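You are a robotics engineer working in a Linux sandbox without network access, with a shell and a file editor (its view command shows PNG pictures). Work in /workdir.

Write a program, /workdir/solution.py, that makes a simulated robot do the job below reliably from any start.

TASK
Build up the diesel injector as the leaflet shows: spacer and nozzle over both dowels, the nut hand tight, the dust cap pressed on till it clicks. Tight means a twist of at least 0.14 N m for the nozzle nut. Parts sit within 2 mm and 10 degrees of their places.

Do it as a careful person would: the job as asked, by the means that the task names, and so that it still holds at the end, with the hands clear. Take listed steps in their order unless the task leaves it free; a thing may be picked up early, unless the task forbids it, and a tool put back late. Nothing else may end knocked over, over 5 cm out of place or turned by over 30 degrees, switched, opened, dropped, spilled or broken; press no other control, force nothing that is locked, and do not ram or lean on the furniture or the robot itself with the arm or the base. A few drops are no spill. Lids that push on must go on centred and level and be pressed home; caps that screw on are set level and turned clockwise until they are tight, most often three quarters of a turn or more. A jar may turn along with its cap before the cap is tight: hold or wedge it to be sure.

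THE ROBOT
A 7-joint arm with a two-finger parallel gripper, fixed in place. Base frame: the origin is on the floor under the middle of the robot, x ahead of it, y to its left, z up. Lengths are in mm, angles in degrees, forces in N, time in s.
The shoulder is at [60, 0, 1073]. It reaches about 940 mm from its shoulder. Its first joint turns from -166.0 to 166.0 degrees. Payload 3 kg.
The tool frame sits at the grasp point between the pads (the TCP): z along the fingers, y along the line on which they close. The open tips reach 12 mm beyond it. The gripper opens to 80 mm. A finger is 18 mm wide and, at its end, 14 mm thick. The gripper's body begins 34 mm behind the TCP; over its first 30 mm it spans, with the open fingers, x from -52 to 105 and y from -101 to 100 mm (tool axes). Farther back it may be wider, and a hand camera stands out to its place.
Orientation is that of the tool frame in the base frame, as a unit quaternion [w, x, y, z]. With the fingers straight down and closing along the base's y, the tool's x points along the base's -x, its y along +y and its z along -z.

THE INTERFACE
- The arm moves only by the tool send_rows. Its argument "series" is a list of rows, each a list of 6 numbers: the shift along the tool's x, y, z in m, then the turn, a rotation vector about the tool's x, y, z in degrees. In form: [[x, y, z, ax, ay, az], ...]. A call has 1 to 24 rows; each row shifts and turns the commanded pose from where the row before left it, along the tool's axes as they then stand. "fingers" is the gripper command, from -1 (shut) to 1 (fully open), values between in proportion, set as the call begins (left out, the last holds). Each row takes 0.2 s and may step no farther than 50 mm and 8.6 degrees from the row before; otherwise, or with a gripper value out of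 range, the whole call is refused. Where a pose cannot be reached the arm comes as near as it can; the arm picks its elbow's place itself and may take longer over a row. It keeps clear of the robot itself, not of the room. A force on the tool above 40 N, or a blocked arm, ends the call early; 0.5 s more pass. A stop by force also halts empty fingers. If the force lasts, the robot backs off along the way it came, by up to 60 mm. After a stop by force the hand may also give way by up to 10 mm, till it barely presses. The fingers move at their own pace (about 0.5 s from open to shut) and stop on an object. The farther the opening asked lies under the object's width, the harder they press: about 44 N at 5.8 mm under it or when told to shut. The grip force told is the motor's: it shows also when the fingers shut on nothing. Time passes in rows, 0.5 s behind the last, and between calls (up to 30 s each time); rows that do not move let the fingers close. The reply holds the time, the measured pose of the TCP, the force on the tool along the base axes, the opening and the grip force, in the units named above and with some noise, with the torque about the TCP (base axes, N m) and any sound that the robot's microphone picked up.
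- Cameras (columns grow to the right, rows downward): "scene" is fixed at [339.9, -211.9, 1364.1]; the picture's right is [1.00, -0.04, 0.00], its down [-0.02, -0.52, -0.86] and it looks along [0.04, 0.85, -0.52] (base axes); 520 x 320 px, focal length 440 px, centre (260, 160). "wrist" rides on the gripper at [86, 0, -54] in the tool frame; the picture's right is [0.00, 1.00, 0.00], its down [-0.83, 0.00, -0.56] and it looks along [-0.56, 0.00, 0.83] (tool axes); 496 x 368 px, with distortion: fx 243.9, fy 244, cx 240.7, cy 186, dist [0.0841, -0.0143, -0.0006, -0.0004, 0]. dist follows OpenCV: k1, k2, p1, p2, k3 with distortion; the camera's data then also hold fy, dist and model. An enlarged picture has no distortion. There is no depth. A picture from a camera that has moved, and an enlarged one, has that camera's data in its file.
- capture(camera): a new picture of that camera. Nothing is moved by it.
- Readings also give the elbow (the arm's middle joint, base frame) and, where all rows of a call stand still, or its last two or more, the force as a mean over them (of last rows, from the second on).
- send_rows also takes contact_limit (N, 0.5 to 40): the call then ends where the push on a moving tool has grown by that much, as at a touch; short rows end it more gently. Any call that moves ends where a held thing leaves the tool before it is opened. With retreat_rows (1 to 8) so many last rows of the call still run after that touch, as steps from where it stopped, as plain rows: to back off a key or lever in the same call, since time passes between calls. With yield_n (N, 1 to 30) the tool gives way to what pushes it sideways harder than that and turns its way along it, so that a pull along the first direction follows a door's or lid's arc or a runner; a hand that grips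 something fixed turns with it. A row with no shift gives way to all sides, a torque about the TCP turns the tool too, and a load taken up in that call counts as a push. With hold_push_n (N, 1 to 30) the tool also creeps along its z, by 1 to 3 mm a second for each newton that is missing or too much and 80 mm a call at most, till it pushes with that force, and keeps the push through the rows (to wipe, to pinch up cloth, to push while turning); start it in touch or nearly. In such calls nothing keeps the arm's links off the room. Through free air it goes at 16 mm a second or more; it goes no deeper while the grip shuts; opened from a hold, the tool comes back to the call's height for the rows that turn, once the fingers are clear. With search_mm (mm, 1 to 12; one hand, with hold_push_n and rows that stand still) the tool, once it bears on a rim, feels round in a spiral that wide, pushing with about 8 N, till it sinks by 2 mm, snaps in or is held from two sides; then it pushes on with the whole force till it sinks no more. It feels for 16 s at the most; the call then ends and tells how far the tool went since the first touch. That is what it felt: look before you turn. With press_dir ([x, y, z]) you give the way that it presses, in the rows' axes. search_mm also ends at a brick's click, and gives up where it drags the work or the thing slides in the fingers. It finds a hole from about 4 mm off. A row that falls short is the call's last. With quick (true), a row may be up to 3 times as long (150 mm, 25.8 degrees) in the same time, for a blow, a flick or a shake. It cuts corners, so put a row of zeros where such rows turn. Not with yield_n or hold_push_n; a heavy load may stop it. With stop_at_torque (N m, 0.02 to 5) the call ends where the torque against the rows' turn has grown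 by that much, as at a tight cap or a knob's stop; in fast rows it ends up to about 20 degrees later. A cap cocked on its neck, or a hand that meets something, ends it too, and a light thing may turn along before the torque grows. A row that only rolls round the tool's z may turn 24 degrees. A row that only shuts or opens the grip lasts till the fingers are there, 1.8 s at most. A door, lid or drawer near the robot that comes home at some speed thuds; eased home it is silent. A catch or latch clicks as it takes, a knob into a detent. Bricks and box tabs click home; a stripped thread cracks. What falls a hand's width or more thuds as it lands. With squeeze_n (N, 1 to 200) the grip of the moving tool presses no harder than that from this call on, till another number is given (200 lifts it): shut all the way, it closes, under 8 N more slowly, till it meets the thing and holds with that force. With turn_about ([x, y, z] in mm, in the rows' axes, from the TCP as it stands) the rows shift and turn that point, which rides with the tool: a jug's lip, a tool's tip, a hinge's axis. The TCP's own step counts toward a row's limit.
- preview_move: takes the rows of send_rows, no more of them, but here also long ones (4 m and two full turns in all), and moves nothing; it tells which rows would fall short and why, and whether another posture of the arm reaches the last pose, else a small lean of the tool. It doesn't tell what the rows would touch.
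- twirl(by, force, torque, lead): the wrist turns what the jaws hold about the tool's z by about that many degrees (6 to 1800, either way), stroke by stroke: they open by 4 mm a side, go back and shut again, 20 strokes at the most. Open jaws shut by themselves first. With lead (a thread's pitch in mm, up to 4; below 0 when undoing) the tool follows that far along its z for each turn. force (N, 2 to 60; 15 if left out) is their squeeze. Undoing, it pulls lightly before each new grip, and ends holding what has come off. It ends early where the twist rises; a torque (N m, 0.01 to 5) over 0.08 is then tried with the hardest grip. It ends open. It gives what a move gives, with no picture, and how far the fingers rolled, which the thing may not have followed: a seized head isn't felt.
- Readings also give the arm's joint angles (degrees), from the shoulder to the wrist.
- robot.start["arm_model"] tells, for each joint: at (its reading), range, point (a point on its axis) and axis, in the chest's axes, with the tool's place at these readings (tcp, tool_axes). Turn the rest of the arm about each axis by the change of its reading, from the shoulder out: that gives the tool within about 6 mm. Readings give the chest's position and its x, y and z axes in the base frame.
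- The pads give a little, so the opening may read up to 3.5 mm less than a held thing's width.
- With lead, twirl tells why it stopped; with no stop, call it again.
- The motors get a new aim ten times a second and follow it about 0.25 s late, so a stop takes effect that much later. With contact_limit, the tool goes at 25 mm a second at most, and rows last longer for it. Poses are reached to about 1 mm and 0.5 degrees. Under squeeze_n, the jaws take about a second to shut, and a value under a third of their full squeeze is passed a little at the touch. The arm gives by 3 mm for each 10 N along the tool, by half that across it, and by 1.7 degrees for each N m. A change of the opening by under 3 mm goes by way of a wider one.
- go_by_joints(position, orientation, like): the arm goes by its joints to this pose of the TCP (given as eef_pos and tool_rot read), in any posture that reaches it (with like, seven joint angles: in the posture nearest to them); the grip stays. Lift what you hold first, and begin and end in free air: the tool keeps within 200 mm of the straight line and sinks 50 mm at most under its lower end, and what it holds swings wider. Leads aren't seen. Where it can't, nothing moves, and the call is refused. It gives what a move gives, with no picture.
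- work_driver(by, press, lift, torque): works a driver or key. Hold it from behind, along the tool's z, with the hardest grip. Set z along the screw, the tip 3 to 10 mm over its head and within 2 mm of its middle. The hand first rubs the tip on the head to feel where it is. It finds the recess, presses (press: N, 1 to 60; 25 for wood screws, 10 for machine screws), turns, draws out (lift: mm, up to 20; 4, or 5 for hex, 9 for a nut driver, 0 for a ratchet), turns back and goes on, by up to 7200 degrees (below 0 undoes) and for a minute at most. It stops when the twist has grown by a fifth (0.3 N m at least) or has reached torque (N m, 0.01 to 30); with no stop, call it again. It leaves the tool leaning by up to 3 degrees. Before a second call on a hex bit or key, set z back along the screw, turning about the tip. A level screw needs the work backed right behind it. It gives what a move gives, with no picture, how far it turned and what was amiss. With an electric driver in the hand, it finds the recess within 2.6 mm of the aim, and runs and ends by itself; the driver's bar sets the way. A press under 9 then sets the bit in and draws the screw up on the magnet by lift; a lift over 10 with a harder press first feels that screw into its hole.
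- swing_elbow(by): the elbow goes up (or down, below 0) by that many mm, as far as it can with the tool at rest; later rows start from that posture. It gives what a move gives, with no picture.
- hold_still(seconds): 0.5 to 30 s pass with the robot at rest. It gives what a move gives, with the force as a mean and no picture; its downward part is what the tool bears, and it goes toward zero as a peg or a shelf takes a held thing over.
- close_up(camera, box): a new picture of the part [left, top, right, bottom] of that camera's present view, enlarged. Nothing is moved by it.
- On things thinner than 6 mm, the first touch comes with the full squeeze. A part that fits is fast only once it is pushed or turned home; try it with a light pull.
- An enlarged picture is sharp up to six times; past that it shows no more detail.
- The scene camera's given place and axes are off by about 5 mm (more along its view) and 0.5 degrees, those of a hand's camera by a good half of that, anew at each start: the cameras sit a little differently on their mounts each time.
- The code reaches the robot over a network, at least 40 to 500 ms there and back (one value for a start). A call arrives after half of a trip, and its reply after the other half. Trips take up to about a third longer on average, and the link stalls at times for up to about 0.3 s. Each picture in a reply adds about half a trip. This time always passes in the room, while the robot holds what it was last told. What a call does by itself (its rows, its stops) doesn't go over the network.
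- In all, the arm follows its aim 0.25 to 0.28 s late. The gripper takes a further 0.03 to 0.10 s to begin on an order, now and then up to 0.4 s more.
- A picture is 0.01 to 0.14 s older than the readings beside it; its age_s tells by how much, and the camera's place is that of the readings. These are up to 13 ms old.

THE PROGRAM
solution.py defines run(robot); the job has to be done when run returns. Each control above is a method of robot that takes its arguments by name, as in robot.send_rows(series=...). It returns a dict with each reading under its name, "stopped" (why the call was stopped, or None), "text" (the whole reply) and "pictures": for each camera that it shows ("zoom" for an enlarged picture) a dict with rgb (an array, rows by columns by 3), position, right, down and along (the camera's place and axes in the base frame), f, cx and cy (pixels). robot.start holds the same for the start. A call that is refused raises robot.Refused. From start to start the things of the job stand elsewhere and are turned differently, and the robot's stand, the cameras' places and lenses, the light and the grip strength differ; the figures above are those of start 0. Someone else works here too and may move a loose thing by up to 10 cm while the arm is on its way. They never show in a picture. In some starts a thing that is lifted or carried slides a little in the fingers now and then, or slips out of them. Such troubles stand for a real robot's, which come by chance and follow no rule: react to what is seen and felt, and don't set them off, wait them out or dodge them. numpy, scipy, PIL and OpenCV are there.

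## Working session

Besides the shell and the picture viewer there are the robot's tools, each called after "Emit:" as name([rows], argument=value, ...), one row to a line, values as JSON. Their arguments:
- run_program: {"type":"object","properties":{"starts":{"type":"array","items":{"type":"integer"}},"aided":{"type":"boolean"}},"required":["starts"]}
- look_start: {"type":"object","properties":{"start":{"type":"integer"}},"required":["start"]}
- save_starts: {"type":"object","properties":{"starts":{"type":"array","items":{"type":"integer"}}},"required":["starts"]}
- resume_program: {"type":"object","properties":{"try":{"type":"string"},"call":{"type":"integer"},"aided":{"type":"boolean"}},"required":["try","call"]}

Start 0 reads:
time_s: 0.0
eef_pos: [145.3, 416.0, 1128.8]
tool_rot: [0.0, 0.0, 1.0, 0.0]
contact_force: [0.1, 0.4, -0.9]
torque: [-0.02, 0.01, -0.03]
grip_width: 80.1
grasp_force: 0.0
joint angles: [77.5, -23.7, 0.8, 134.5, 0.3, 69.2, 78.1]
elbow: [49.4, -50.4, 1397.3]
chest position: [0.0, 0.0, 1073.1]
chest axes: [[1.0, 0.0002, 0.0], [-0.0002, 1.0, 0.0], [0.0, 0.0, 1.0]]
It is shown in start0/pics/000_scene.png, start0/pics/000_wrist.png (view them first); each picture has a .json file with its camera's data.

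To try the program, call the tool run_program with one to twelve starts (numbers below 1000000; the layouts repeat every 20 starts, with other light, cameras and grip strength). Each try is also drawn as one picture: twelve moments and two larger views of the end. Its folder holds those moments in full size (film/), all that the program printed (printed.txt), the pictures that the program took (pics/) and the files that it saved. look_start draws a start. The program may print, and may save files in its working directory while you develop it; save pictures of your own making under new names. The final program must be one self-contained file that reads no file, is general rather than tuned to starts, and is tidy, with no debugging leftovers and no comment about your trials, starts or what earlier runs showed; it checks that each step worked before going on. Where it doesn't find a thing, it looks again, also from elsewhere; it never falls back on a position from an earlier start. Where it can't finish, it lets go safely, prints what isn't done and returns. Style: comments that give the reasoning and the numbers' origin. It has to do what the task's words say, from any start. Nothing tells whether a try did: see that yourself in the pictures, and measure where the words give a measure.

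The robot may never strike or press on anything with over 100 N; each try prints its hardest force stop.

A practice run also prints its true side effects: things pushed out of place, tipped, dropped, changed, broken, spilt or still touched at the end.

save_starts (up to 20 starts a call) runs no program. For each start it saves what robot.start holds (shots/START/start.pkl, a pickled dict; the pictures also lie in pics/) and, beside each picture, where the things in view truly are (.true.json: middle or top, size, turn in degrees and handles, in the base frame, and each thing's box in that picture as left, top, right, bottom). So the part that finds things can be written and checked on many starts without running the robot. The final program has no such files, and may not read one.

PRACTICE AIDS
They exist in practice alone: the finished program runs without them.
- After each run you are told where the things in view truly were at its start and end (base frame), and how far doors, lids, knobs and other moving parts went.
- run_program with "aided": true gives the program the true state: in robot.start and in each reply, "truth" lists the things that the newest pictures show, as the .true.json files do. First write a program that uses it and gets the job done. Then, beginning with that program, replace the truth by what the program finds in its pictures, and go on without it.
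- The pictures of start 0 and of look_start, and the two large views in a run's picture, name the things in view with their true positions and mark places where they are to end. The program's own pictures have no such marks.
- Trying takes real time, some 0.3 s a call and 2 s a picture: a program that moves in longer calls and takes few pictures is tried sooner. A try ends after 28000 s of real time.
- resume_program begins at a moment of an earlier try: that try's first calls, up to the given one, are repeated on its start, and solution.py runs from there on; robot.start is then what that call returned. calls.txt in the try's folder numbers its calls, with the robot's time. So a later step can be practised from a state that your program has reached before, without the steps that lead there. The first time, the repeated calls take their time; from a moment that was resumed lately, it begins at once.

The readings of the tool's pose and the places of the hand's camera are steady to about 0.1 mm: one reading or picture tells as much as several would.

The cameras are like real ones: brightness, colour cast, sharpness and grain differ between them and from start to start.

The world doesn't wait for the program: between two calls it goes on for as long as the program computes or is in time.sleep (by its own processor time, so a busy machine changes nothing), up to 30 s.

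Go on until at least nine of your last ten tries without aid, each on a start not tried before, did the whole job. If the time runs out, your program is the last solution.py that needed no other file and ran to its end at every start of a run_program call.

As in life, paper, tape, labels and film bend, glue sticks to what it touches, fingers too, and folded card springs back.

```bash
cd /workdir; ls -laR . | head -50; cat start0/pics/*.json; nproc; free -g; python3 -c "import cv2, scipy, numpy; print(cv2.__version__, scipy.__version__, numpy.__version__)"
```

```text
.:
total 16
drwxr-xr-x  4 agent agent 4096 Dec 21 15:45 .
drwxr-xr-x 22 root  root  4096 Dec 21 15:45 ..
drwxr-xr-x  2 agent agent 4096 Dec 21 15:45 pics
drwxr-xr-x  3 agent agent 4096 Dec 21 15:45 start0

./pics:
total 8
drwxr-xr-x 2 agent agent 4096 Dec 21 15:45 .
drwxr-xr-x 4 agent agent 4096 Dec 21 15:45 ..

./start0:
total 12
drwxr-xr-x 3 agent agent 4096 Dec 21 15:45 .
drwxr-xr-x 4 agent agent 4096 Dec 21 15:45 ..
drwxr-xr-x 2 agent agent 4096 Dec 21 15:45 pics

./start0/pics:
total 472
drwxr-xr-x 2 agent agent   4096 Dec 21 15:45 .
drwxr-xr-x 3 agent agent   4096 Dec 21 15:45 ..
-rw-r--r-- 1 agent agent    194 Jan  1  1970 000_scene.json
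-rw-r--r-- 1 agent agent 226344 Jan  1  1970 000_scene.png
-rw-r--r-- 1 agent agent    267 Jan  1  1970 000_wrist.json
-rw-r--r-- 1 agent agent 233938 Jan  1  1970 000_wrist.png
{"position": [339.9, -211.9, 1364.1], "right": [0.999, -0.0443, 0.0], "down": [-0.023, -0.5176, -0.8553], "along": [0.0379, 0.8545, -0.5181], "f": 439.6, "cx": 260.0, "cy": 160.0, "age_s": 0.08}{"position": [58.8, 416.3, 1183.3], "right": [0.0, 1.0, 0.0011], "down": [0.8271, -0.0005, 0.562], "along": [0.562, 0.0008, -0.8271], "f": 243.9, "cx": 240.7, "cy": 186.0, "fy": 244.0, "dist": [0.0841, -0.0143, -0.0006, -0.0004, 0], "model": "radial", "age_s": 0.076}2
               total        used        free      shared  buff/cache   available
Mem:               3           0           3           0           0           3
Swap:              0           0           0
4.12.0 1.16.1 2.3.5
```

View /workdir/start0/pics/000_scene.png

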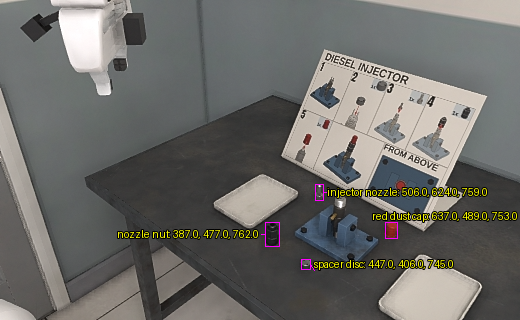

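View /workdir/start0/pics/000_wrist.png

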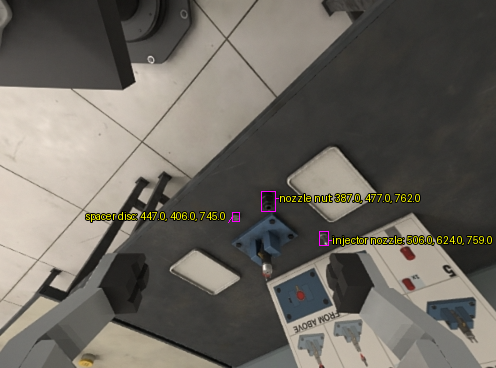

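Emit:
save_starts(starts=[0,1,2,3,4,5,6,7,8,9,10,11,12,13,14,15,16,17,18,19])

```text
shots/0: start.pkl, pics/000_scene.true.json, pics/000_wrist.true.json
shots/1: start.pkl, pics/000_scene.true.json, pics/000_wrist.true.json
shots/2: start.pkl, pics/000_scene.true.json, pics/000_wrist.true.json
shots/3: start.pkl, pics/000_scene.true.json, pics/000_wrist.true.json
shots/4: start.pkl, pics/000_scene.true.json, pics/000_wrist.true.json
shots/5: start.pkl, pics/000_scene.true.json, pics/000_wrist.true.json
shots/6: start.pkl, pics/000_scene.true.json, pics/000_wrist.true.json
shots/7: start.pkl, pics/000_scene.true.json, pics/000_wrist.true.json
shots/8: start.pkl, pics/000_scene.true.json, pics/000_wrist.true.json
shots/9: start.pkl, pics/000_scene.true.json, pics/000_wrist.true.json
shots/10: start.pkl, pics/000_scene.true.json, pics/000_wrist.true.json
shots/11: start.pkl, pics/000_scene.true.json, pics/000_wrist.true.json
shots/12: start.pkl, pics/000_scene.true.json, pics/000_wrist.true.json
shots/13: start.pkl, pics/000_scene.true.json, pics/000_wrist.true.json
shots/14: start.pkl, pics/000_scene.true.json, pics/000_wrist.true.json
shots/15: start.pkl, pics/000_scene.true.json, pics/000_wrist.true.json
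shots/16: start.pkl, pics/000_scene.true.json, pics/000_wrist.true.json
shots/17: start.pkl, pics/000_scene.true.json, pics/000_wrist.true.json
shots/18: start.pkl, pics/000_scene.true.json, pics/000_wrist.true.json
shots/19: start.pkl, pics/000_scene.true.json, pics/000_wrist.true.json
```

Emit:
look_start(start=1)

```text
time_s: 0.0
eef_pos: [374.5, -73.6, 1114.1]
tool_rot: [0.0, 0.0, 1.0, 0.0]
contact_force: [-0.9, -0.8, 0.3]
torque: [0.02, 0.05, -0.02]
grip_width: 80.3
grasp_force: 0.0
joint angles: [-4.1, -43.5, -7.6, 150.9, -5.5, 72.5, -8.0]
elbow: [-97.0, 0.5, 1357.2]
chest position: [0.1, 0.1, 1072.8]
chest axes: [[1.0, 0.0, 0.0], [0.0, 1.0, 0.0], [0.0, 0.0, 1.0]]
pictures: runs/002_start1/pics/000_scene.png, runs/002_start1/pics/000_wrist.png
```

```bash
cd /workdir; ls -R shots/0 runs; cat shots/0/pics/*.true.json; python3 -c "
import pickle
d=pickle.load(open('shots/0/start.pkl','rb'))
for k,v in d.items():
    if k=='pictures':
        for c,p in v.items(): print(c,{a:(b if a!='rgb' else b.shape) for a,b in p.items()})
    else: print(k,repr(v))
"
```

```text
runs:
002_start1

runs/002_start1:
pics

runs/002_start1/pics:
000_scene.json
000_scene.png
000_wrist.json
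000_wrist.png

shots/0:
pics
start.pkl

shots/0/pics:
000_scene.json
000_scene.png
000_scene.true.json
000_wrist.json
000_wrist.png
000_wrist.true.json
{"time_s": 0.0, "things": [{"name": "spacer disc", "centre": [447.0, 406.0, 745.0], "size": [18.0, 18.0, 10.0], "yaw": 110.0, "tilt": 0, "foot_top_z": [740.0, 750.0], "box": [301, 259, 310, 269]}, {"name": "injector nozzle", "centre": [506.0, 624.0, 759.0], "size": [18.0, 18.0, 37.0], "yaw": -77.0, "tilt": 0, "foot_top_z": [740.0, 777.0], "box": [315, 184, 323, 200]}, {"name": "nozzle nut", "centre": [387.0, 477.0, 762.0], "size": [27.0, 28.0, 45.0], "yaw": -130.0, "tilt": 0, "foot_top_z": [740.0, 785.0], "box": [265, 222, 279, 246]}, {"name": "red dust cap", "centre": [637.0, 489.0, 753.0], "size": [22.0, 21.0, 26.0], "yaw": 179.0, "tilt": 0, "foot_top_z": [740.0, 766.0], "box": [385, 222, 397, 238]}]}{"time_s": 0.0, "things": [{"name": "spacer disc", "centre": [447.0, 406.0, 745.0], "size": [18.0, 18.0, 10.0], "yaw": 110.0, "tilt": 0, "foot_top_z": [740.0, 750.0], "box": [232, 212, 239, 221]}, {"name": "injector nozzle", "centre": [506.0, 624.0, 759.0], "size": [18.0, 18.0, 37.0], "yaw": -77.0, "tilt": 0, "foot_top_z": [740.0, 777.0], "box": [319, 231, 328, 245]}, {"name": "nozzle nut", "centre": [387.0, 477.0, 762.0], "size": [27.0, 28.0, 45.0], "yaw": -130.0, "tilt": 0, "foot_top_z": [740.0, 785.0], "box": [261, 191, 275, 211]}, {"name": "red dust cap", "centre": [637.0, 489.0, 753.0], "size": [22.0, 21.0, 26.0], "yaw": 179.0, "tilt": 0, "foot_top_z": [740.0, 766.0]}]}stopped None
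text 'time_s: 0.0\neef_pos: [145.3, 416.0, 1128.8]\ntool_rot: [0.0, 0.0, 1.0, 0.0]\ncontact_force: [0.1, 0.4, -0.9]\ntorque: [-0.02, 0.01, -0.03]\ngrip_width: 80.1\ngrasp_force: 0.0\njoint angles: [77.5, -23.7, 0.8, 134.5, 0.3, 69.2, 78.1]\nelbow: [49.4, -50.4, 1397.3]\nchest position: [0.0, 0.0, 1073.1]\nchest axes: [[1.0, 0.0002, 0.0], [-0.0002, 1.0, 0.0], [0.0, 0.0, 1.0]]'
time_s 0.0
eef_pos [145.3, 416.0, 1128.8]
tool_rot [0.0, 0.0, 1.0, 0.0]
contact_force [0.1, 0.4, -0.9]
torque [-0.02, 0.01, -0.03]
grip_width 80.1
grasp_force 0.0
joint angles [77.5, -23.7, 0.8, 134.5, 0.3, 69.2, 78.1]
elbow [49.4, -50.4, 1397.3]
chest position [0.0, 0.0, 1073.1]
chest axes [[1.0, 0.0002, 0.0], [-0.0002, 1.0, 0.0], [0.0, 0.0, 1.0]]
scene {'position': array([ 339.9, -211.9, 1364.1]), 'right': array([ 0.999 , -0.0443,  0.    ]), 'down': array([-0.023 , -0.5176, -0.8553]), 'along': array([ 0.0379,  0.8545, -0.5181]), 'f': 439.6, 'cx': 260.0, 'cy': 160.0, 'age_s': 0.08, 'rgb': (320, 520, 3)}
wrist {'position': array([  58.8,  416.3, 1183.3]), 'right': array([0.    , 1.    , 0.0011]), 'down': array([ 8.271e-01, -5.000e-04,  5.620e-01]), 'along': array([ 5.620e-01,  8.000e-04, -8.271e-01]), 'f': 243.9, 'cx': 240.7, 'cy': 186.0, 'fy': 244.0, 'dist': array([ 0.0841, -0.0143, -0.0006, -0.0004,  0.    ]), 'model': 'radial', 'age_s': 0.076, 'rgb': (368, 496, 3)}
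arm_model {'at': [77.48, -23.69, 0.8, 134.55, 0.34, 69.15, 78.08], 'range': [[-164.0, 164.0], [-99.0, 99.0], [-164.0, 164.0], [6.0, 174.0], [-164.0, 164.0], [-33.0, 179.0], [-209.0, 119.0]], 'point': [[60.0, 0.0, 0.0], [60.0, 0.0, 0.0], [32.5, -123.9, 289.4], [47.7, -49.9, 322.5], [127.3, 330.0, 262.9], [127.3, 330.0, 262.9], [145.5, 416.1, 155.8]], 'axis': [[0.0, 0.0, 1.0], [-0.9762, 0.2168, 0.0], [-0.0871, -0.3922, 0.9157], [-0.9789, 0.2043, -0.0056], [0.1928, 0.9143, -0.3561], [-0.9785, 0.2063, 0.0], [0.0, -0.0002, -1.0]], 'slides': [False, False, False, False, False, False, False], 'tcp': [145.5, 416.1, 55.8], 'tool_axes': [[-1.0, -0.0002, 0.0], [-0.0002, 1.0, -0.0002], [0.0, -0.0002, -1.0]]}
```

View /workdir/runs/002_start1/pics/000_scene.png

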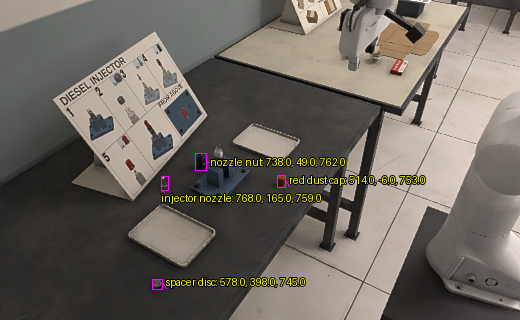

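```bash
cd /workdir; mkdir -p dev; cat > dev/sheet.py <<'E'
import pickle,json,numpy as np,cv2
from PIL import Image
for cam in ['scene','wrist']:
  for part in range(2):
    ims=[]
    for s in range(part*10,part*10+10):
        d=pickle.load(open(f'shots/{s}/start.pkl','rb'))
        im=d['pictures'][cam]['rgb'].copy()
        cv2.putText(im,str(s),(5,20),0,0.7,(255,255,0),2)
        ims.append(im)
    ims+= [ims[0]*0]*2
    Image.fromarray(np.vstack([np.hstack(ims[i*3:i*3+3]) for i in range(4)])).save(f'dev/sheet_{cam}{part}.png')
for s in range(20):
    d=pickle.load(open(f'shots/{s}/start.pkl','rb'))
    t={}
    for cam in ['scene','wrist']:
        for x in json.load(open(f'shots/{s}/pics/000_{cam}.true.json'))['things']: t[x['name']]=x
    print(s,d['eef_pos'],d['tool_rot'],d['chest position'],d['pictures']['scene']['position'],d['pictures']['scene']['f'],d['pictures']['wrist']['f'])
    for k,x in t.items(): print('    ',k,x['centre'],x['size'],x['yaw'],x['tilt'],x['foot_top_z'])
E
python3 dev/sheet.py
```

```text
0 [145.3, 416.0, 1128.8] [0.0, 0.0, 1.0, 0.0] [0.0, 0.0, 1073.1] [ 339.9 -211.9 1364.1] 439.6 243.9
     spacer disc [447.0, 406.0, 745.0] [18.0, 18.0, 10.0] 110.0 0 [740.0, 750.0]
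     injector nozzle [506.0, 624.0, 759.0] [18.0, 18.0, 37.0] -77.0 0 [740.0, 777.0]
     nozzle nut [387.0, 477.0, 762.0] [27.0, 28.0, 45.0] -130.0 0 [740.0, 785.0]
     red dust cap [637.0, 489.0, 753.0] [22.0, 21.0, 26.0] 179.0 0 [740.0, 766.0]
1 [374.5, -73.6, 1114.1] [0.0, 0.0, 1.0, 0.0] [0.1, 0.1, 1072.8] [ 139.9  704.9 1474.7] 410.4 243.9
     spacer disc [578.0, 398.0, 745.0] [18.0, 18.0, 10.0] -161.0 0 [740.0, 750.0]
     injector nozzle [768.0, 165.0, 759.0] [18.0, 18.0, 37.0] 18.0 0 [740.0, 777.0]
     nozzle nut [738.0, 49.0, 762.0] [27.0, 28.0, 45.0] -61.0 0 [740.0, 785.0]
     red dust cap [514.0, -6.0, 753.0] [22.0, 21.0, 26.0] 107.0 0 [740.0, 766.0]
2 [220.1, 344.3, 1048.3] [0.0, 0.0, 1.0, 0.0] [0.0, 0.2, 1073.0] [-254.4  907.6 1580.4] 439.6 243.9
     spacer disc [361.0, 622.0, 745.0] [18.0, 18.0, 10.0] -92.0 0 [740.0, 750.0]
     injector nozzle [300.0, 686.0, 759.0] [18.0, 18.0, 37.0] 147.0 0 [740.0, 777.0]
     nozzle nut [244.0, 406.0, 762.0] [27.0, 28.0, 45.0] 4.0 0 [740.0, 785.0]
     red dust cap [95.0, 493.0, 753.0] [22.0, 21.0, 26.0] -5.0 0 [740.0, 766.0]
     white nut tray [375.0, 460.0, 746.0] [120.0, 170.0, 12.0] -45.0 0 [740.0, 752.0]
3 [346.2, 440.1, 1079.8] [0.0, 0.0, 1.0, 0.0] [0.0, 0.0, 1072.9] [-306.1  522.2 1519.9] 439.6 243.9
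     spacer disc [324.0, 602.0, 745.0] [18.0, 18.0, 10.0] -42.0 0 [740.0, 750.0]
     injector nozzle [123.0, 455.0, 759.0] [18.0, 18.0, 37.0] -85.0 0 [740.0, 777.0]
     nozzle nut [432.0, 568.0, 762.0] [27.0, 28.0, 45.0] -106.0 0 [740.0, 785.0]
     red dust cap [553.0, 318.0, 757.0] [22.0, 21.0, 26.0] 158.0 0 [744.0, 770.0]
     white nut tray [521.0, 350.0, 746.0] [120.0, 170.0, 12.0] -67.0 0 [740.0, 752.0]
     white nozzle tray [220.0, 614.0, 746.0] [120.0, 170.0, 12.0] -79.0 0 [740.0, 752.0]
     leaflet [636.0, 576.0, 873.0] [420.0, 193.0, 265.0] -42.0 0 [740.0, 1005.0]
4 [453.2, 50.4, 1067.0] [0.0, 0.0, 1.0, 0.0] [0.0, -0.0, 1073.0] [ 615.5 -664.1 1392.5] 439.6 243.9
     spacer disc [560.0, 222.0, 745.0] [18.0, 18.0, 10.0] -86.0 0 [740.0, 750.0]
     injector nozzle [681.0, 44.0, 759.0] [18.0, 18.0, 37.0] 4.0 0 [740.0, 777.0]
     nozzle nut [850.0, -117.0, 766.0] [27.0, 28.0, 45.0] -165.0 0 [744.0, 789.0]
     red dust cap [848.0, 118.0, 753.0] [22.0, 21.0, 26.0] 48.0 0 [740.0, 766.0]
5 [380.1, -301.6, 1033.3] [0.0, 0.0, 1.0, 0.0] [-0.3, 0.0, 1073.0] [ 393.4  415.7 1512.7] 439.6 243.9
     spacer disc [689.0, 126.0, 745.0] [18.0, 18.0, 10.0] -32.0 0 [740.0, 750.0]
     injector nozzle [765.0, 78.0, 759.0] [18.0, 18.0, 37.0] -64.0 0 [740.0, 777.0]
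     nozzle nut [744.0, 135.0, 762.0] [27.0, 28.0, 45.0] 97.0 0 [740.0, 785.0]
     red dust cap [771.0, -41.0, 753.0] [22.0, 21.0, 26.0] 63.0 0 [740.0, 766.0]
     white nut tray [640.0, -190.0, 746.0] [120.0, 170.0, 12.0] -90.0 0 [740.0, 752.0]
6 [380.1, 286.6, 1031.7] [0.0, 0.0, 1.0, 0.0] [-0.1, -0.1, 1073.0] [-259.8  493.3 1535.4] 439.6 243.9
     spacer disc [316.0, 563.0, 749.0] [18.0, 18.0, 10.0] -45.0 0 [744.0, 754.0]
     injector nozzle [385.0, 584.0, 759.0] [18.0, 18.0, 37.0] -27.0 0 [740.0, 777.0]
     nozzle nut [362.0, 334.0, 762.0] [27.0, 28.0, 45.0] 147.0 0 [740.0, 785.0]
     red dust cap [439.0, 320.0, 753.0] [22.0, 21.0, 26.0] -176.0 0 [740.0, 766.0]
     white nut tray [551.0, 283.0, 746.0] [120.0, 170.0, 12.0] -45.0 0 [740.0, 752.0]
     white nozzle tray [273.0, 511.0, 746.0] [120.0, 170.0, 12.0] -45.0 0 [740.0, 752.0]
7 [289.6, 475.8, 1074.2] [0.0, 0.0, 1.0, 0.0] [-0.0, 0.0, 1073.1] [ 559.7 -154.5 1419.1] 439.6 243.9
     spacer disc [206.0, 685.0, 745.0] [18.0, 18.0, 10.0] 71.0 0 [740.0, 750.0]
     injector nozzle [458.0, 603.0, 759.0] [18.0, 18.0, 37.0] 69.0 0 [740.0, 777.0]
     nozzle nut [341.0, 443.0, 762.0] [27.0, 28.0, 45.0] 143.0 0 [740.0, 785.0]
     red dust cap [406.0, 400.0, 753.0] [22.0, 21.0, 26.0] -136.0 0 [740.0, 766.0]
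     white nozzle tray [290.0, 615.0, 746.0] [120.0, 170.0, 12.0] -45.0 0 [740.0, 752.0]
8 [452.3, 120.6, 1046.0] [0.0, 0.0, 1.0, 0.0] [-0.1, 0.0, 1073.0] [ 640.1 -280.1 1434. ] 439.6 243.9
     spacer disc [566.0, 610.0, 745.0] [18.0, 18.0, 10.0] -77.0 0 [740.0, 750.0]
     injector nozzle [523.0, 351.0, 759.0] [18.0, 18.0, 37.0] 90.0 0 [740.0, 777.0]
     nozzle nut [670.0, 498.0, 762.0] [27.0, 28.0, 45.0] 152.0 0 [740.0, 785.0]
     red dust cap [551.0, 260.0, 753.0] [22.0, 21.0, 26.0] 130.0 0 [740.0, 766.0]
     white nut tray [693.0, 283.0, 746.0] [120.0, 170.0, 12.0] -45.0 0 [740.0, 752.0]
9 [174.8, 402.3, 1126.6] [0.0, 0.0, 1.0, 0.0] [0.1, -0.0, 1073.0] [-272.9  579.4 1440.3] 439.6 243.9
     spacer disc [516.0, 548.0, 745.0] [18.0, 18.0, 10.0] 140.0 0 [740.0, 750.0]
     injector nozzle [267.0, 477.0, 759.0] [18.0, 18.0, 37.0] -163.0 0 [740.0, 777.0]
     nozzle nut [321.0, 528.0, 762.0] [27.0, 28.0, 45.0] -41.0 0 [740.0, 785.0]
     red dust cap [590.0, 285.0, 753.0] [22.0, 21.0, 26.0] 9.0 0 [740.0, 766.0]
10 [268.7, 430.3, 1092.9] [0.0, 0.0, 1.0, 0.0] [-0.0, -0.0, 1073.0] [ 520.1 -129.9 1335.2] 439.6 243.9
     spacer disc [224.0, 434.0, 745.0] [18.0, 18.0, 10.0] -126.0 0 [740.0, 750.0]
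     injector nozzle [255.0, 479.0, 759.0] [18.0, 18.0, 37.0] -153.0 0 [740.0, 777.0]
     nozzle nut [194.0, 500.0, 762.0] [27.0, 28.0, 45.0] 14.0 0 [740.0, 785.0]
     red dust cap [344.0, 634.0, 753.0] [22.0, 21.0, 26.0] 31.0 0 [740.0, 766.0]
     white nut tray [481.0, 354.0, 746.0] [120.0, 170.0, 12.0] -45.0 0 [740.0, 752.0]
     white nozzle tray [184.0, 651.0, 746.0] [120.0, 170.0, 12.0] -45.0 0 [740.0, 752.0]
     leaflet [443.0, 742.0, 873.0] [420.0, 193.0, 265.0] -46.0 0 [740.0, 1005.0]
11 [438.6, 207.2, 1049.1] [0.0, 0.0, 1.0, 0.0] [0.2, -0.0, 1073.1] [-338.   504.8 1475.4] 432.0 243.9
     spacer disc [128.0, 401.0, 745.0] [18.0, 18.0, 10.0] -35.0 0 [740.0, 750.0]
     injector nozzle [332.0, 234.0, 759.0] [18.0, 18.0, 37.0] 154.0 0 [740.0, 777.0]
     nozzle nut [373.0, 216.0, 762.0] [27.0, 28.0, 45.0] 49.0 0 [740.0, 785.0]
     red dust cap [410.0, 264.0, 753.0] [22.0, 21.0, 26.0] 109.0 0 [740.0, 766.0]
     white nut tray [516.0, 248.0, 746.0] [120.0, 170.0, 12.0] -45.0 0 [740.0, 752.0]
12 [484.8, 274.3, 1048.5] [0.0, 0.0, 1.0, 0.0] [0.0, -0.1, 1072.9] [-413.5  426.6 1340.5] 439.6 243.9
     spacer disc [282.0, 706.0, 749.0] [18.0, 18.0, 10.0] -106.0 0 [744.0, 754.0]
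     injector nozzle [438.0, 578.0, 759.0] [18.0, 18.0, 37.0] -151.0 0 [740.0, 777.0]
     nozzle nut [581.0, 456.0, 762.0] [27.0, 28.0, 45.0] 42.0 0 [740.0, 785.0]
     red dust cap [282.0, 389.0, 753.0] [22.0, 21.0, 26.0] -179.0 0 [740.0, 766.0]
     white nut tray [516.0, 318.0, 746.0] [120.0, 170.0, 12.0] -45.0 0 [740.0, 752.0]
13 [375.9, 268.8, 1131.7] [0.0, 0.001, 1.0, 0.0] [-0.0, -0.1, 1073.1] [ 135.5 -347.6 1528.1] 439.6 243.9
     spacer disc [785.0, 91.0, 745.0] [18.0, 18.0, 10.0] -148.0 0 [740.0, 750.0]
     injector nozzle [775.0, 20.0, 759.0] [18.0, 18.0, 37.0] 135.0 0 [740.0, 777.0]
     nozzle nut [530.0, 48.0, 762.0] [27.0, 28.0, 45.0] -17.0 0 [740.0, 785.0]
     red dust cap [600.0, -30.0, 753.0] [22.0, 21.0, 26.0] 65.0 0 [740.0, 766.0]
14 [434.7, 270.4, 1108.0] [0.0, 0.0, 1.0, 0.0] [0.1, -0.0, 1073.1] [ 792.  -279.  1408.3] 439.6 243.9
     spacer disc [474.0, 284.0, 745.0] [18.0, 18.0, 10.0] -33.0 0 [740.0, 750.0]
     injector nozzle [392.0, 619.0, 763.0] [18.0, 18.0, 37.0] -79.0 0 [744.0, 781.0]
     nozzle nut [469.0, 566.0, 762.0] [27.0, 28.0, 45.0] -29.0 0 [740.0, 785.0]
     red dust cap [410.0, 309.0, 753.0] [22.0, 21.0, 26.0] 120.0 0 [740.0, 766.0]
     white nut tray [622.0, 283.0, 746.0] [120.0, 170.0, 12.0] -45.0 0 [740.0, 752.0]
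15 [55.8, 394.2, 1058.2] [0.0, 0.0, 1.0, 0.0] [0.2, -0.1, 1073.0] [ 553.6   29.3 1599.8] 431.8 243.9
     spacer disc [288.0, 431.0, 745.0] [18.0, 18.0, 10.0] 122.0 0 [740.0, 750.0]
     injector nozzle [291.0, 799.0, 759.0] [18.0, 18.0, 37.0] 85.0 0 [740.0, 777.0]
     nozzle nut [352.0, 312.0, 762.0] [27.0, 28.0, 45.0] 47.0 0 [740.0, 785.0]
     red dust cap [495.0, 583.0, 753.0] [22.0, 21.0, 26.0] -119.0 0 [740.0, 766.0]
16 [206.3, 428.6, 1120.6] [0.0, 0.0, 1.0, 0.0] [-0.0, 0.1, 1072.9] [ 447.  -373.2 1792.3] 439.6 243.9
     spacer disc [301.0, 634.0, 745.0] [18.0, 18.0, 10.0] -8.0 0 [740.0, 750.0]
     injector nozzle [337.0, 725.0, 759.0] [18.0, 18.0, 37.0] -63.0 0 [740.0, 777.0]
     nozzle nut [517.0, 392.0, 766.0] [27.0, 28.0, 45.0] 137.0 0 [744.0, 789.0]
     red dust cap [320.0, 322.0, 753.0] [22.0, 21.0, 26.0] -93.0 0 [740.0, 766.0]
     white nozzle tray [184.0, 651.0, 746.0] [120.0, 170.0, 12.0] -45.0 0 [740.0, 752.0]
17 [547.8, 43.9, 1118.9] [0.0, 0.0, 1.0, 0.0] [-0.1, 0.1, 1073.0] [-250.6  643.  1348.7] 416.3 243.9
     spacer disc [528.0, 564.0, 745.0] [18.0, 18.0, 10.0] -132.0 0 [740.0, 750.0]
     injector nozzle [339.0, 694.0, 763.0] [18.0, 18.0, 37.0] 72.0 0 [744.0, 781.0]
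     nozzle nut [373.0, 377.0, 762.0] [27.0, 28.0, 45.0] -170.0 0 [740.0, 785.0]
     red dust cap [602.0, 493.0, 753.0] [22.0, 21.0, 26.0] 58.0 0 [740.0, 766.0]
18 [344.2, -226.0, 1140.5] [-0.001, -0.001, 1.0, 0.0] [-0.1, 0.1, 1073.1] [ 242.6  463.7 1598.7] 439.6 243.9
     spacer disc [475.0, 104.0, 745.0] [18.0, 18.0, 10.0] -125.0 0 [740.0, 750.0]
     injector nozzle [447.0, -15.0, 759.0] [18.0, 18.0, 37.0] -176.0 0 [740.0, 777.0]
     nozzle nut [397.0, 15.0, 762.0] [27.0, 28.0, 45.0] -58.0 0 [740.0, 785.0]
     red dust cap [395.0, -46.0, 753.0] [22.0, 21.0, 26.0] 157.0 0 [740.0, 766.0]
     white nut tray [540.0, -190.0, 746.0] [120.0, 170.0, 12.0] -90.0 0 [740.0, 752.0]
19 [331.7, 239.9, 1129.7] [0.0, 0.0, 1.0, 0.0] [0.4, 0.1, 1072.9] [ 670.7  -49.2 1608.4] 426.6 243.9
     spacer disc [341.0, 458.0, 745.0] [18.0, 18.0, 10.0] 113.0 0 [740.0, 750.0]
     injector nozzle [409.0, 663.0, 759.0] [18.0, 18.0, 37.0] 28.0 0 [740.0, 777.0]
     nozzle nut [438.0, 428.0, 762.0] [27.0, 28.0, 45.0] 82.0 0 [740.0, 785.0]
     red dust cap [598.0, 303.0, 757.0] [22.0, 21.0, 26.0] 64.0 0 [744.0, 770.0]
```

View /workdir/dev/sheet_scene0.png

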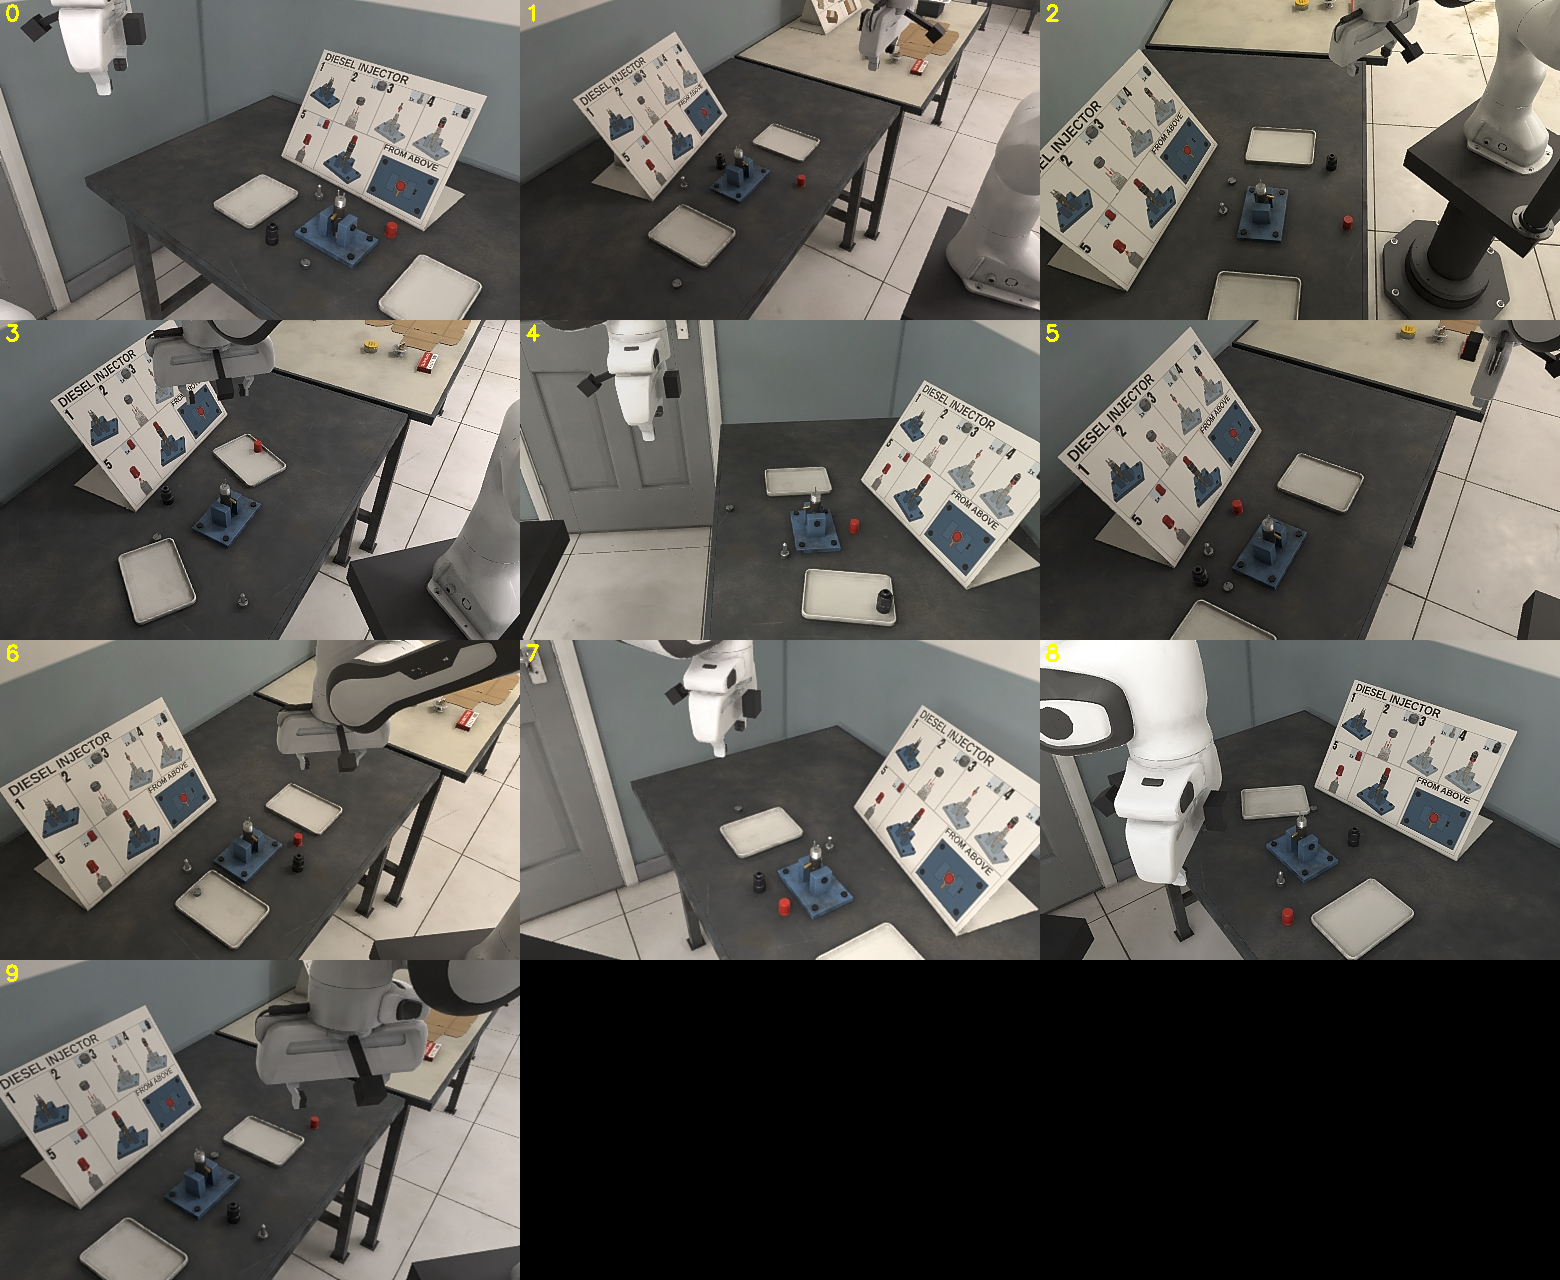

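View /workdir/dev/sheet_scene1.png

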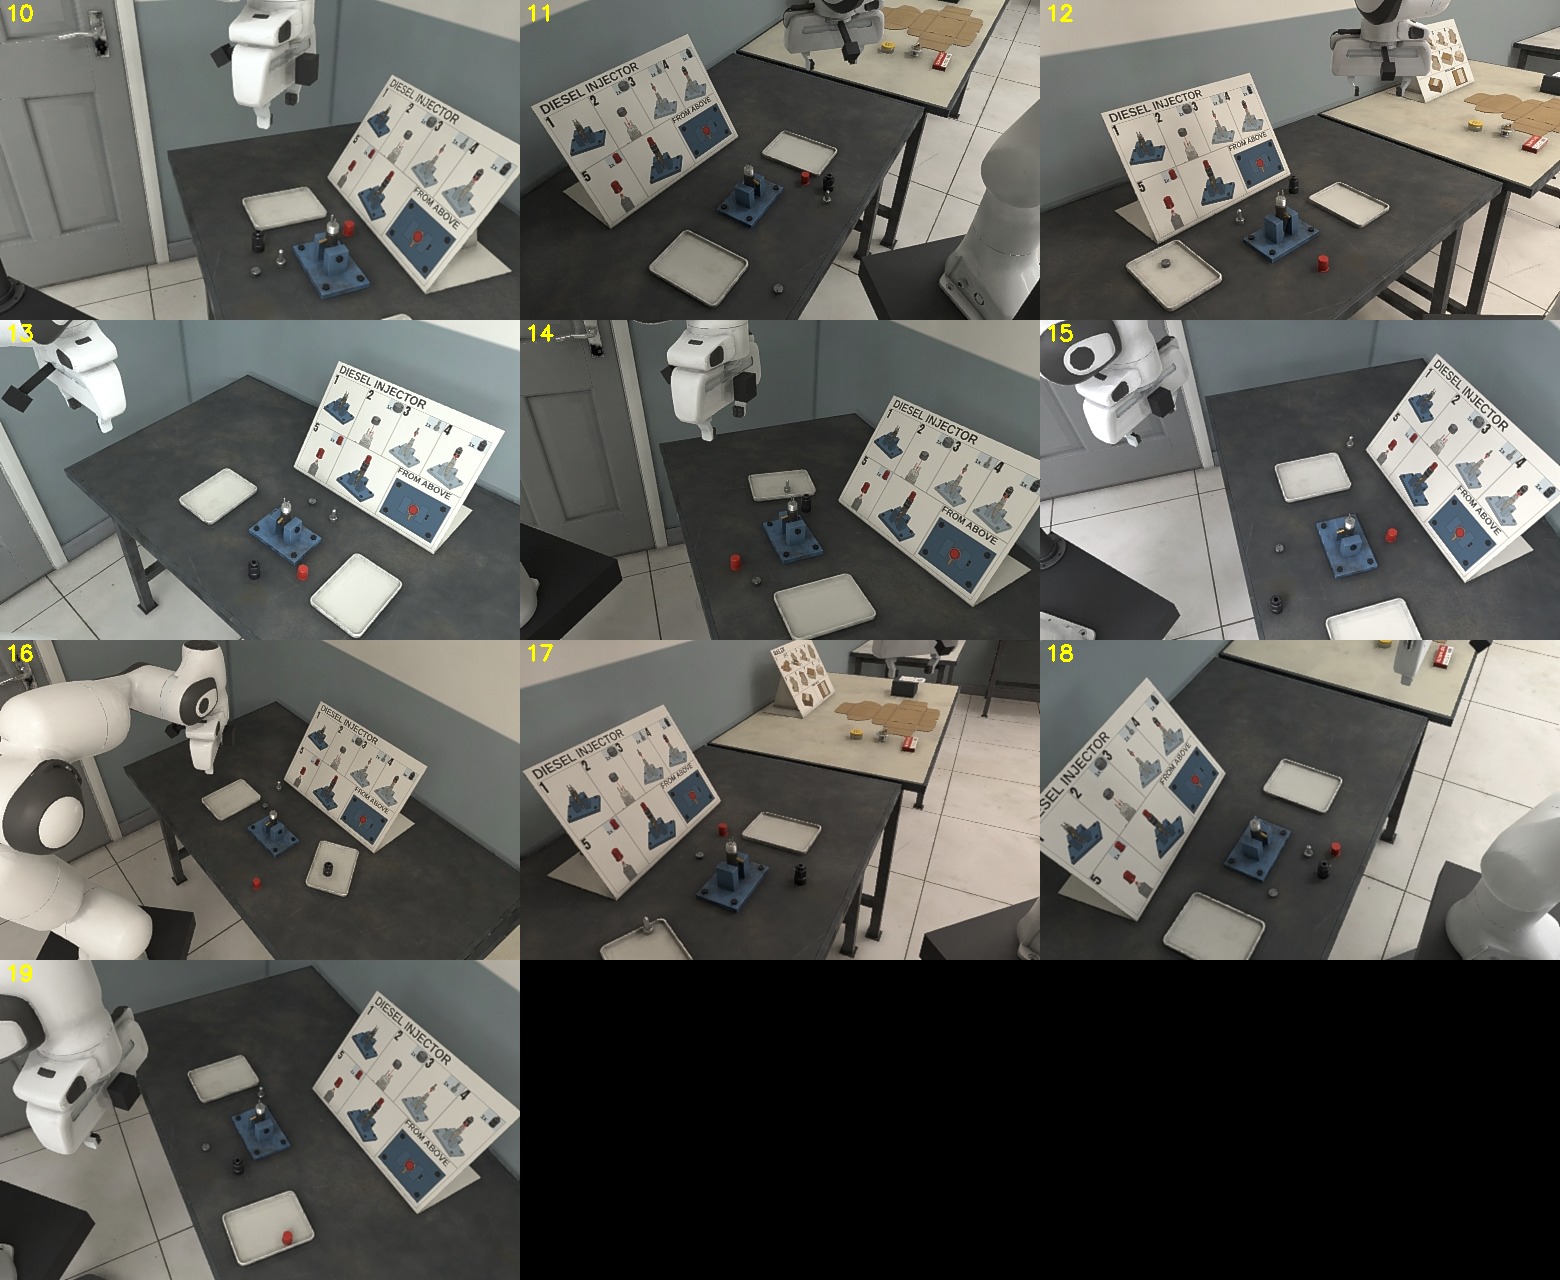

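```bash
cd /workdir; cat > dev/lib0.py <<'E'
import numpy as np, cv2, pickle
from scipy.spatial.transform import Rotation as Rot
def quatR(q): return Rot.from_quat([q[1],q[2],q[3],q[0]]).as_matrix()
def down(yaw):
    # tool x points along base heading yaw
    c,s=np.cos(np.radians(yaw)),np.sin(np.radians(yaw))
    return np.array([[c,s,0],[s,-c,0],[0,0,-1.]])
class Arm:
    def __init__(s,robot):
        s.r=robot; s.last=robot.start; s.log=[]
    @property
    def p(s): return np.array(s.last['eef_pos'],float)
    @property
    def R(s): return quatR(s.last['tool_rot'])
    def rows(s,p,R,step=40,ang=8):
        p0,R0=s.p,s.R
        rv=Rot.from_matrix(R0.T@R).as_rotvec()
        n=max(1,int(np.ceil(max(np.linalg.norm(p-p0)/step,np.degrees(np.linalg.norm(rv))/ang))))
        out=[]
        for i in range(n):
            Ri=R0@Rot.from_rotvec(rv*i/n).as_matrix()
            out.append(list(Ri.T@(p-p0)/n/1000)+list(np.degrees(rv)/n))
        return [[float(x) for x in r] for r in out]
    def go(s,p,R=None,step=40,ang=8,**kw):
        p=np.array(p,float); R=s.R if R is None else R
        rows=s.rows(p,R,step,ang)
        for i in range(0,len(rows),24):
            s.last=s.r.send_rows(series=rows[i:i+24],**kw)
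            if s.last['stopped']: break
        print('go',p.round(1),'->',s.last['eef_pos'],'ang',np.degrees(Rot.from_matrix(s.R.T@R).as_rotvec()).round(2),s.last['stopped'],s.last['contact_force'],s.last['joint angles'],list(s.last['pictures']) if 'pictures' in s.last else None)
        return s.last
def proj(cam,P):
    d=np.array(P,float)-cam['position']
    x,y,z=d@cam['right'],d@cam['down'],d@cam['along']
    x,y=x/z,y/z
    if 'dist' in cam and cam['dist'] is not None:
        k1,k2,p1,p2,k3=cam['dist']; r2=x*x+y*y; g=1+k1*r2+k2*r2*r2+k3*r2**3
        x,y=x*g+2*p1*x*y+p2*(r2+2*x*x),y*g+p1*(r2+2*y*y)+2*p2*x*y
    return np.array([cam['cx']+cam['f']*x,cam['cy']+cam.get('fy',cam['f'])*y]).T
E
cat dev/lib0.py > solution.py; cat >> solution.py <<'E'
def run(robot):
    a=Arm(robot)
    print(robot.start.get('truth'))
    pics=[]
    def zoom(cam,box):
        r=robot.close_up(camera=cam,box=[int(b) for b in box])
        z=r['pictures']['zoom']; print('zoom',box,{k:(v if k!='rgb' else v.shape) for k,v in z.items()}, r['text'][:600]); pics.append(z)
    zoom('scene',[280,45,490,235])
    zoom('scene',[300,55,400,135])
    zoom('scene',[370,70,480,165])
    zoom('scene',[280,115,380,200])
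    zoom('scene',[355,140,455,230])
    zoom('scene',[295,185,385,275])
    # fixture
    F=np.array([514,487,835.])
    a.go([400,400,1000],down(225))
    r=robot.capture(camera='wrist'); print(r.keys(), r['text'])
    a.go(F+[0,0,80],down(225))
    r=robot.capture(camera='wrist')
    zoom('wrist',[200,150,283,212])
    zoom('wrist',[140,110,340,260])
    for P in ([447,406,750],[506,624,777],[387,477,785],[637,489,766]):
        P=np.array(P,float)
        a.go([a.p[0],a.p[1],930]); a.go([P[0],P[1],930])
        a.go([P[0],P[1],880])
        c=robot.capture(camera='wrist')['pictures']['wrist']
        u,v=proj(c,P-[0,0,8])
        zoom('wrist',[u-41,v-31,u+41,v+31])
    pickle.dump(pics,open('pics.pkl','wb'))
E
```

```text
(no output)
```

```bash
cd /workdir; cat > /tmp/a.py <<'E'
import pickle,numpy as np
d=pickle.load(open('shots/0/start.pkl','rb'))
c=d['pictures']['scene']
def ray(u,v): return c['along']+c['right']*(u-c['cx'])/c['f']+c['down']*(v-c['cy'])/c['f']
for u,v,z in [(337,238,750),(340,200,830),(340,200,850),(340,200,840)]:
    r=ray(u,v); print(c['position']+r*(z-c['position'][2])/r[2])
E
python3 /tmp/a.py
```

```text
[531.32225054 480.1623999  750.        ]
[534.93262391 504.51178063 830.        ]
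[527.62939889 477.68490249 850.        ]
[531.2810114  491.09834156 840.        ]
```

```bash
cd /workdir; sed -i 's/F=np.array(\[514,487,835.\])/F=np.array([529,483,850.])/' solution.py
```

```text
(no output)
```

Emit:
run_program(starts=[0], aided=true)

```text
start 0: the program ran to its end; ended at 24 s after 32 calls; force stops 0; side effects: none; picture: runs/003_start0/film.png
truly, at the start (base frame, mm): spacer disc middle [447.0, 406.0, 745.0], turned 110.0 degrees; injector nozzle middle [506.0, 624.0, 759.0], turned -77.0 degrees; nozzle nut middle [387.0, 477.0, 762.0], turned -130.0 degrees; red dust cap middle [637.0, 489.0, 753.0], turned 179.0 degrees
truly, at the end (base frame, mm): spacer disc middle [447.0, 406.0, 745.0], turned 110.0 degrees; injector nozzle middle [506.0, 624.0, 759.0], turned -77.0 degrees; nozzle nut middle [387.0, 477.0, 762.0], turned -130.0 degrees; red dust cap middle [637.0, 489.0, 753.0], turned 179.0 degrees; white nut tray middle [658.0, 318.0, 746.0], turned -45.0 degrees; leaflet middle [644.0, 717.0, 873.0], turned -49.0 degrees; white nozzle tray middle [361.0, 615.0, 746.0], turned -45.0 degrees
47.8, 406.0, 929.1] ang [0. 0. 0.] None [0.1, 0.9, 0.3] [67.8, 14.2, -21.7, 123.9, 7.4, 43.1, -3.8] []
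go [506. 624. 930.] -> [505.8, 624.9, 933.1] ang [-0.11 -0.04 -0.11] None [0.3, 0.0, 1.4] [63.8, 50.8, -15.3, 62.9, 12.5, 68.0, 4.3] []
go [506. 624. 880.] -> [507.0, 624.1, 880.8] ang [0.06 0.15 0.11] None [0.3, -0.3, 0.3] [63.3, 54.2, -14.2, 64.7, 12.9, 62.6, 3.9] []
zoom [np.float64(199.9958617887486), np.float64(126.01965275864876), np.float64(281.9958617887486), np.float64(188.01965275864876)] {'position': array([445.2, 563.3, 934.2]), 'right': array([-7.062e-01,  7.080e-01, -3.000e-04]), 'down': array([0.5854, 0.5843, 0.562 ]), 'along': array([ 0.3981,  0.3967, -0.8271]), 'f': 1458.7, 'cx': 252.0, 'cy': 356.7, 'age_s': 0.091, 'rgb': (369, 496, 3)} 5.98 times; it has an f, cx and cy of its own
go [507.  624.1 930. ] -> [506.1, 625.3, 929.1] ang [ 0.04 -0.11  0.  ] None [0.3, 0.3, -0.3] [63.2, 50.9, -14.3, 63.1, 11.9, 67.4, 4.5] []
go [387. 477. 930.] -> [387.8, 475.8, 929.7] ang [0.06 0.15 0.  ] None [-0.8, -1.1, -0.4] [74.6, 16.4, -19.6, 120.5, 7.8, 44.3, 5.1] []
go [387. 477. 880.] -> [386.3, 476.5, 880.2] ang [ 0.13 -0.32 -0.11] None [0.0, 1.0, 1.0] [73.0, 21.8, -17.5, 121.1, 10.5, 38.9, 3.5] []
zoom [np.float64(198.8489782993256), np.float64(133.70113006818428), np.float64(280.8489782993256), np.float64(195.70113006818428)] {'position': array([325. , 415.7, 934.6]), 'right': array([-0.706 ,  0.7082,  0.0027]), 'down': array([0.5884, 0.5844, 0.5588]), 'along': array([ 0.3942,  0.3961, -0.8292]), 'f': 1456.8, 'cx': 258.1, 'cy': 315.1, 'age_s': 0.079, 'rgb': (369, 496, 3)} 5.97 times; it has an f, cx and cy of its own
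go [386.3 476.5 930. ] -> [385.4, 476.6, 929.4] ang [-0.   -0.    0.11] None [0.5, -0.3, -0.6] [73.5, 16.3, -18.4, 120.4, 7.4, 44.6, 5.6] []
go [637. 489. 930.] -> [637.4, 489.3, 930.6] ang [ 0.04 -0.11  0.  ] None [0.2, 0.1, 0.3] [52.9, 48.9, -19.6, 67.6, 16.2, 66.4, -12.0] []
go [637. 489. 880.] -> [637.8, 487.8, 879.1] ang [-0.04  0.11 -0.  ] None [0.7, -0.7, 0.0] [52.3, 52.2, -18.4, 69.4, 16.6, 61.2, -12.4] []
zoom [np.float64(200.55364227762144), np.float64(121.62784935667577), np.float64(282.5536422776214), np.float64(183.62784935667577)] {'position': array([576.6, 427. , 933.8]), 'right': array([-0.706 ,  0.7082,  0.0032]), 'down': array([0.5886, 0.5842, 0.5588]), 'along': array([ 0.3939,  0.3964, -0.8293]), 'f': 1462.3, 'cx': 246.1, 'cy': 386.8, 'age_s': 0.09, 'rgb': (369, 496, 3)} 6.00 times; it has an f, cx and cy of its own
```

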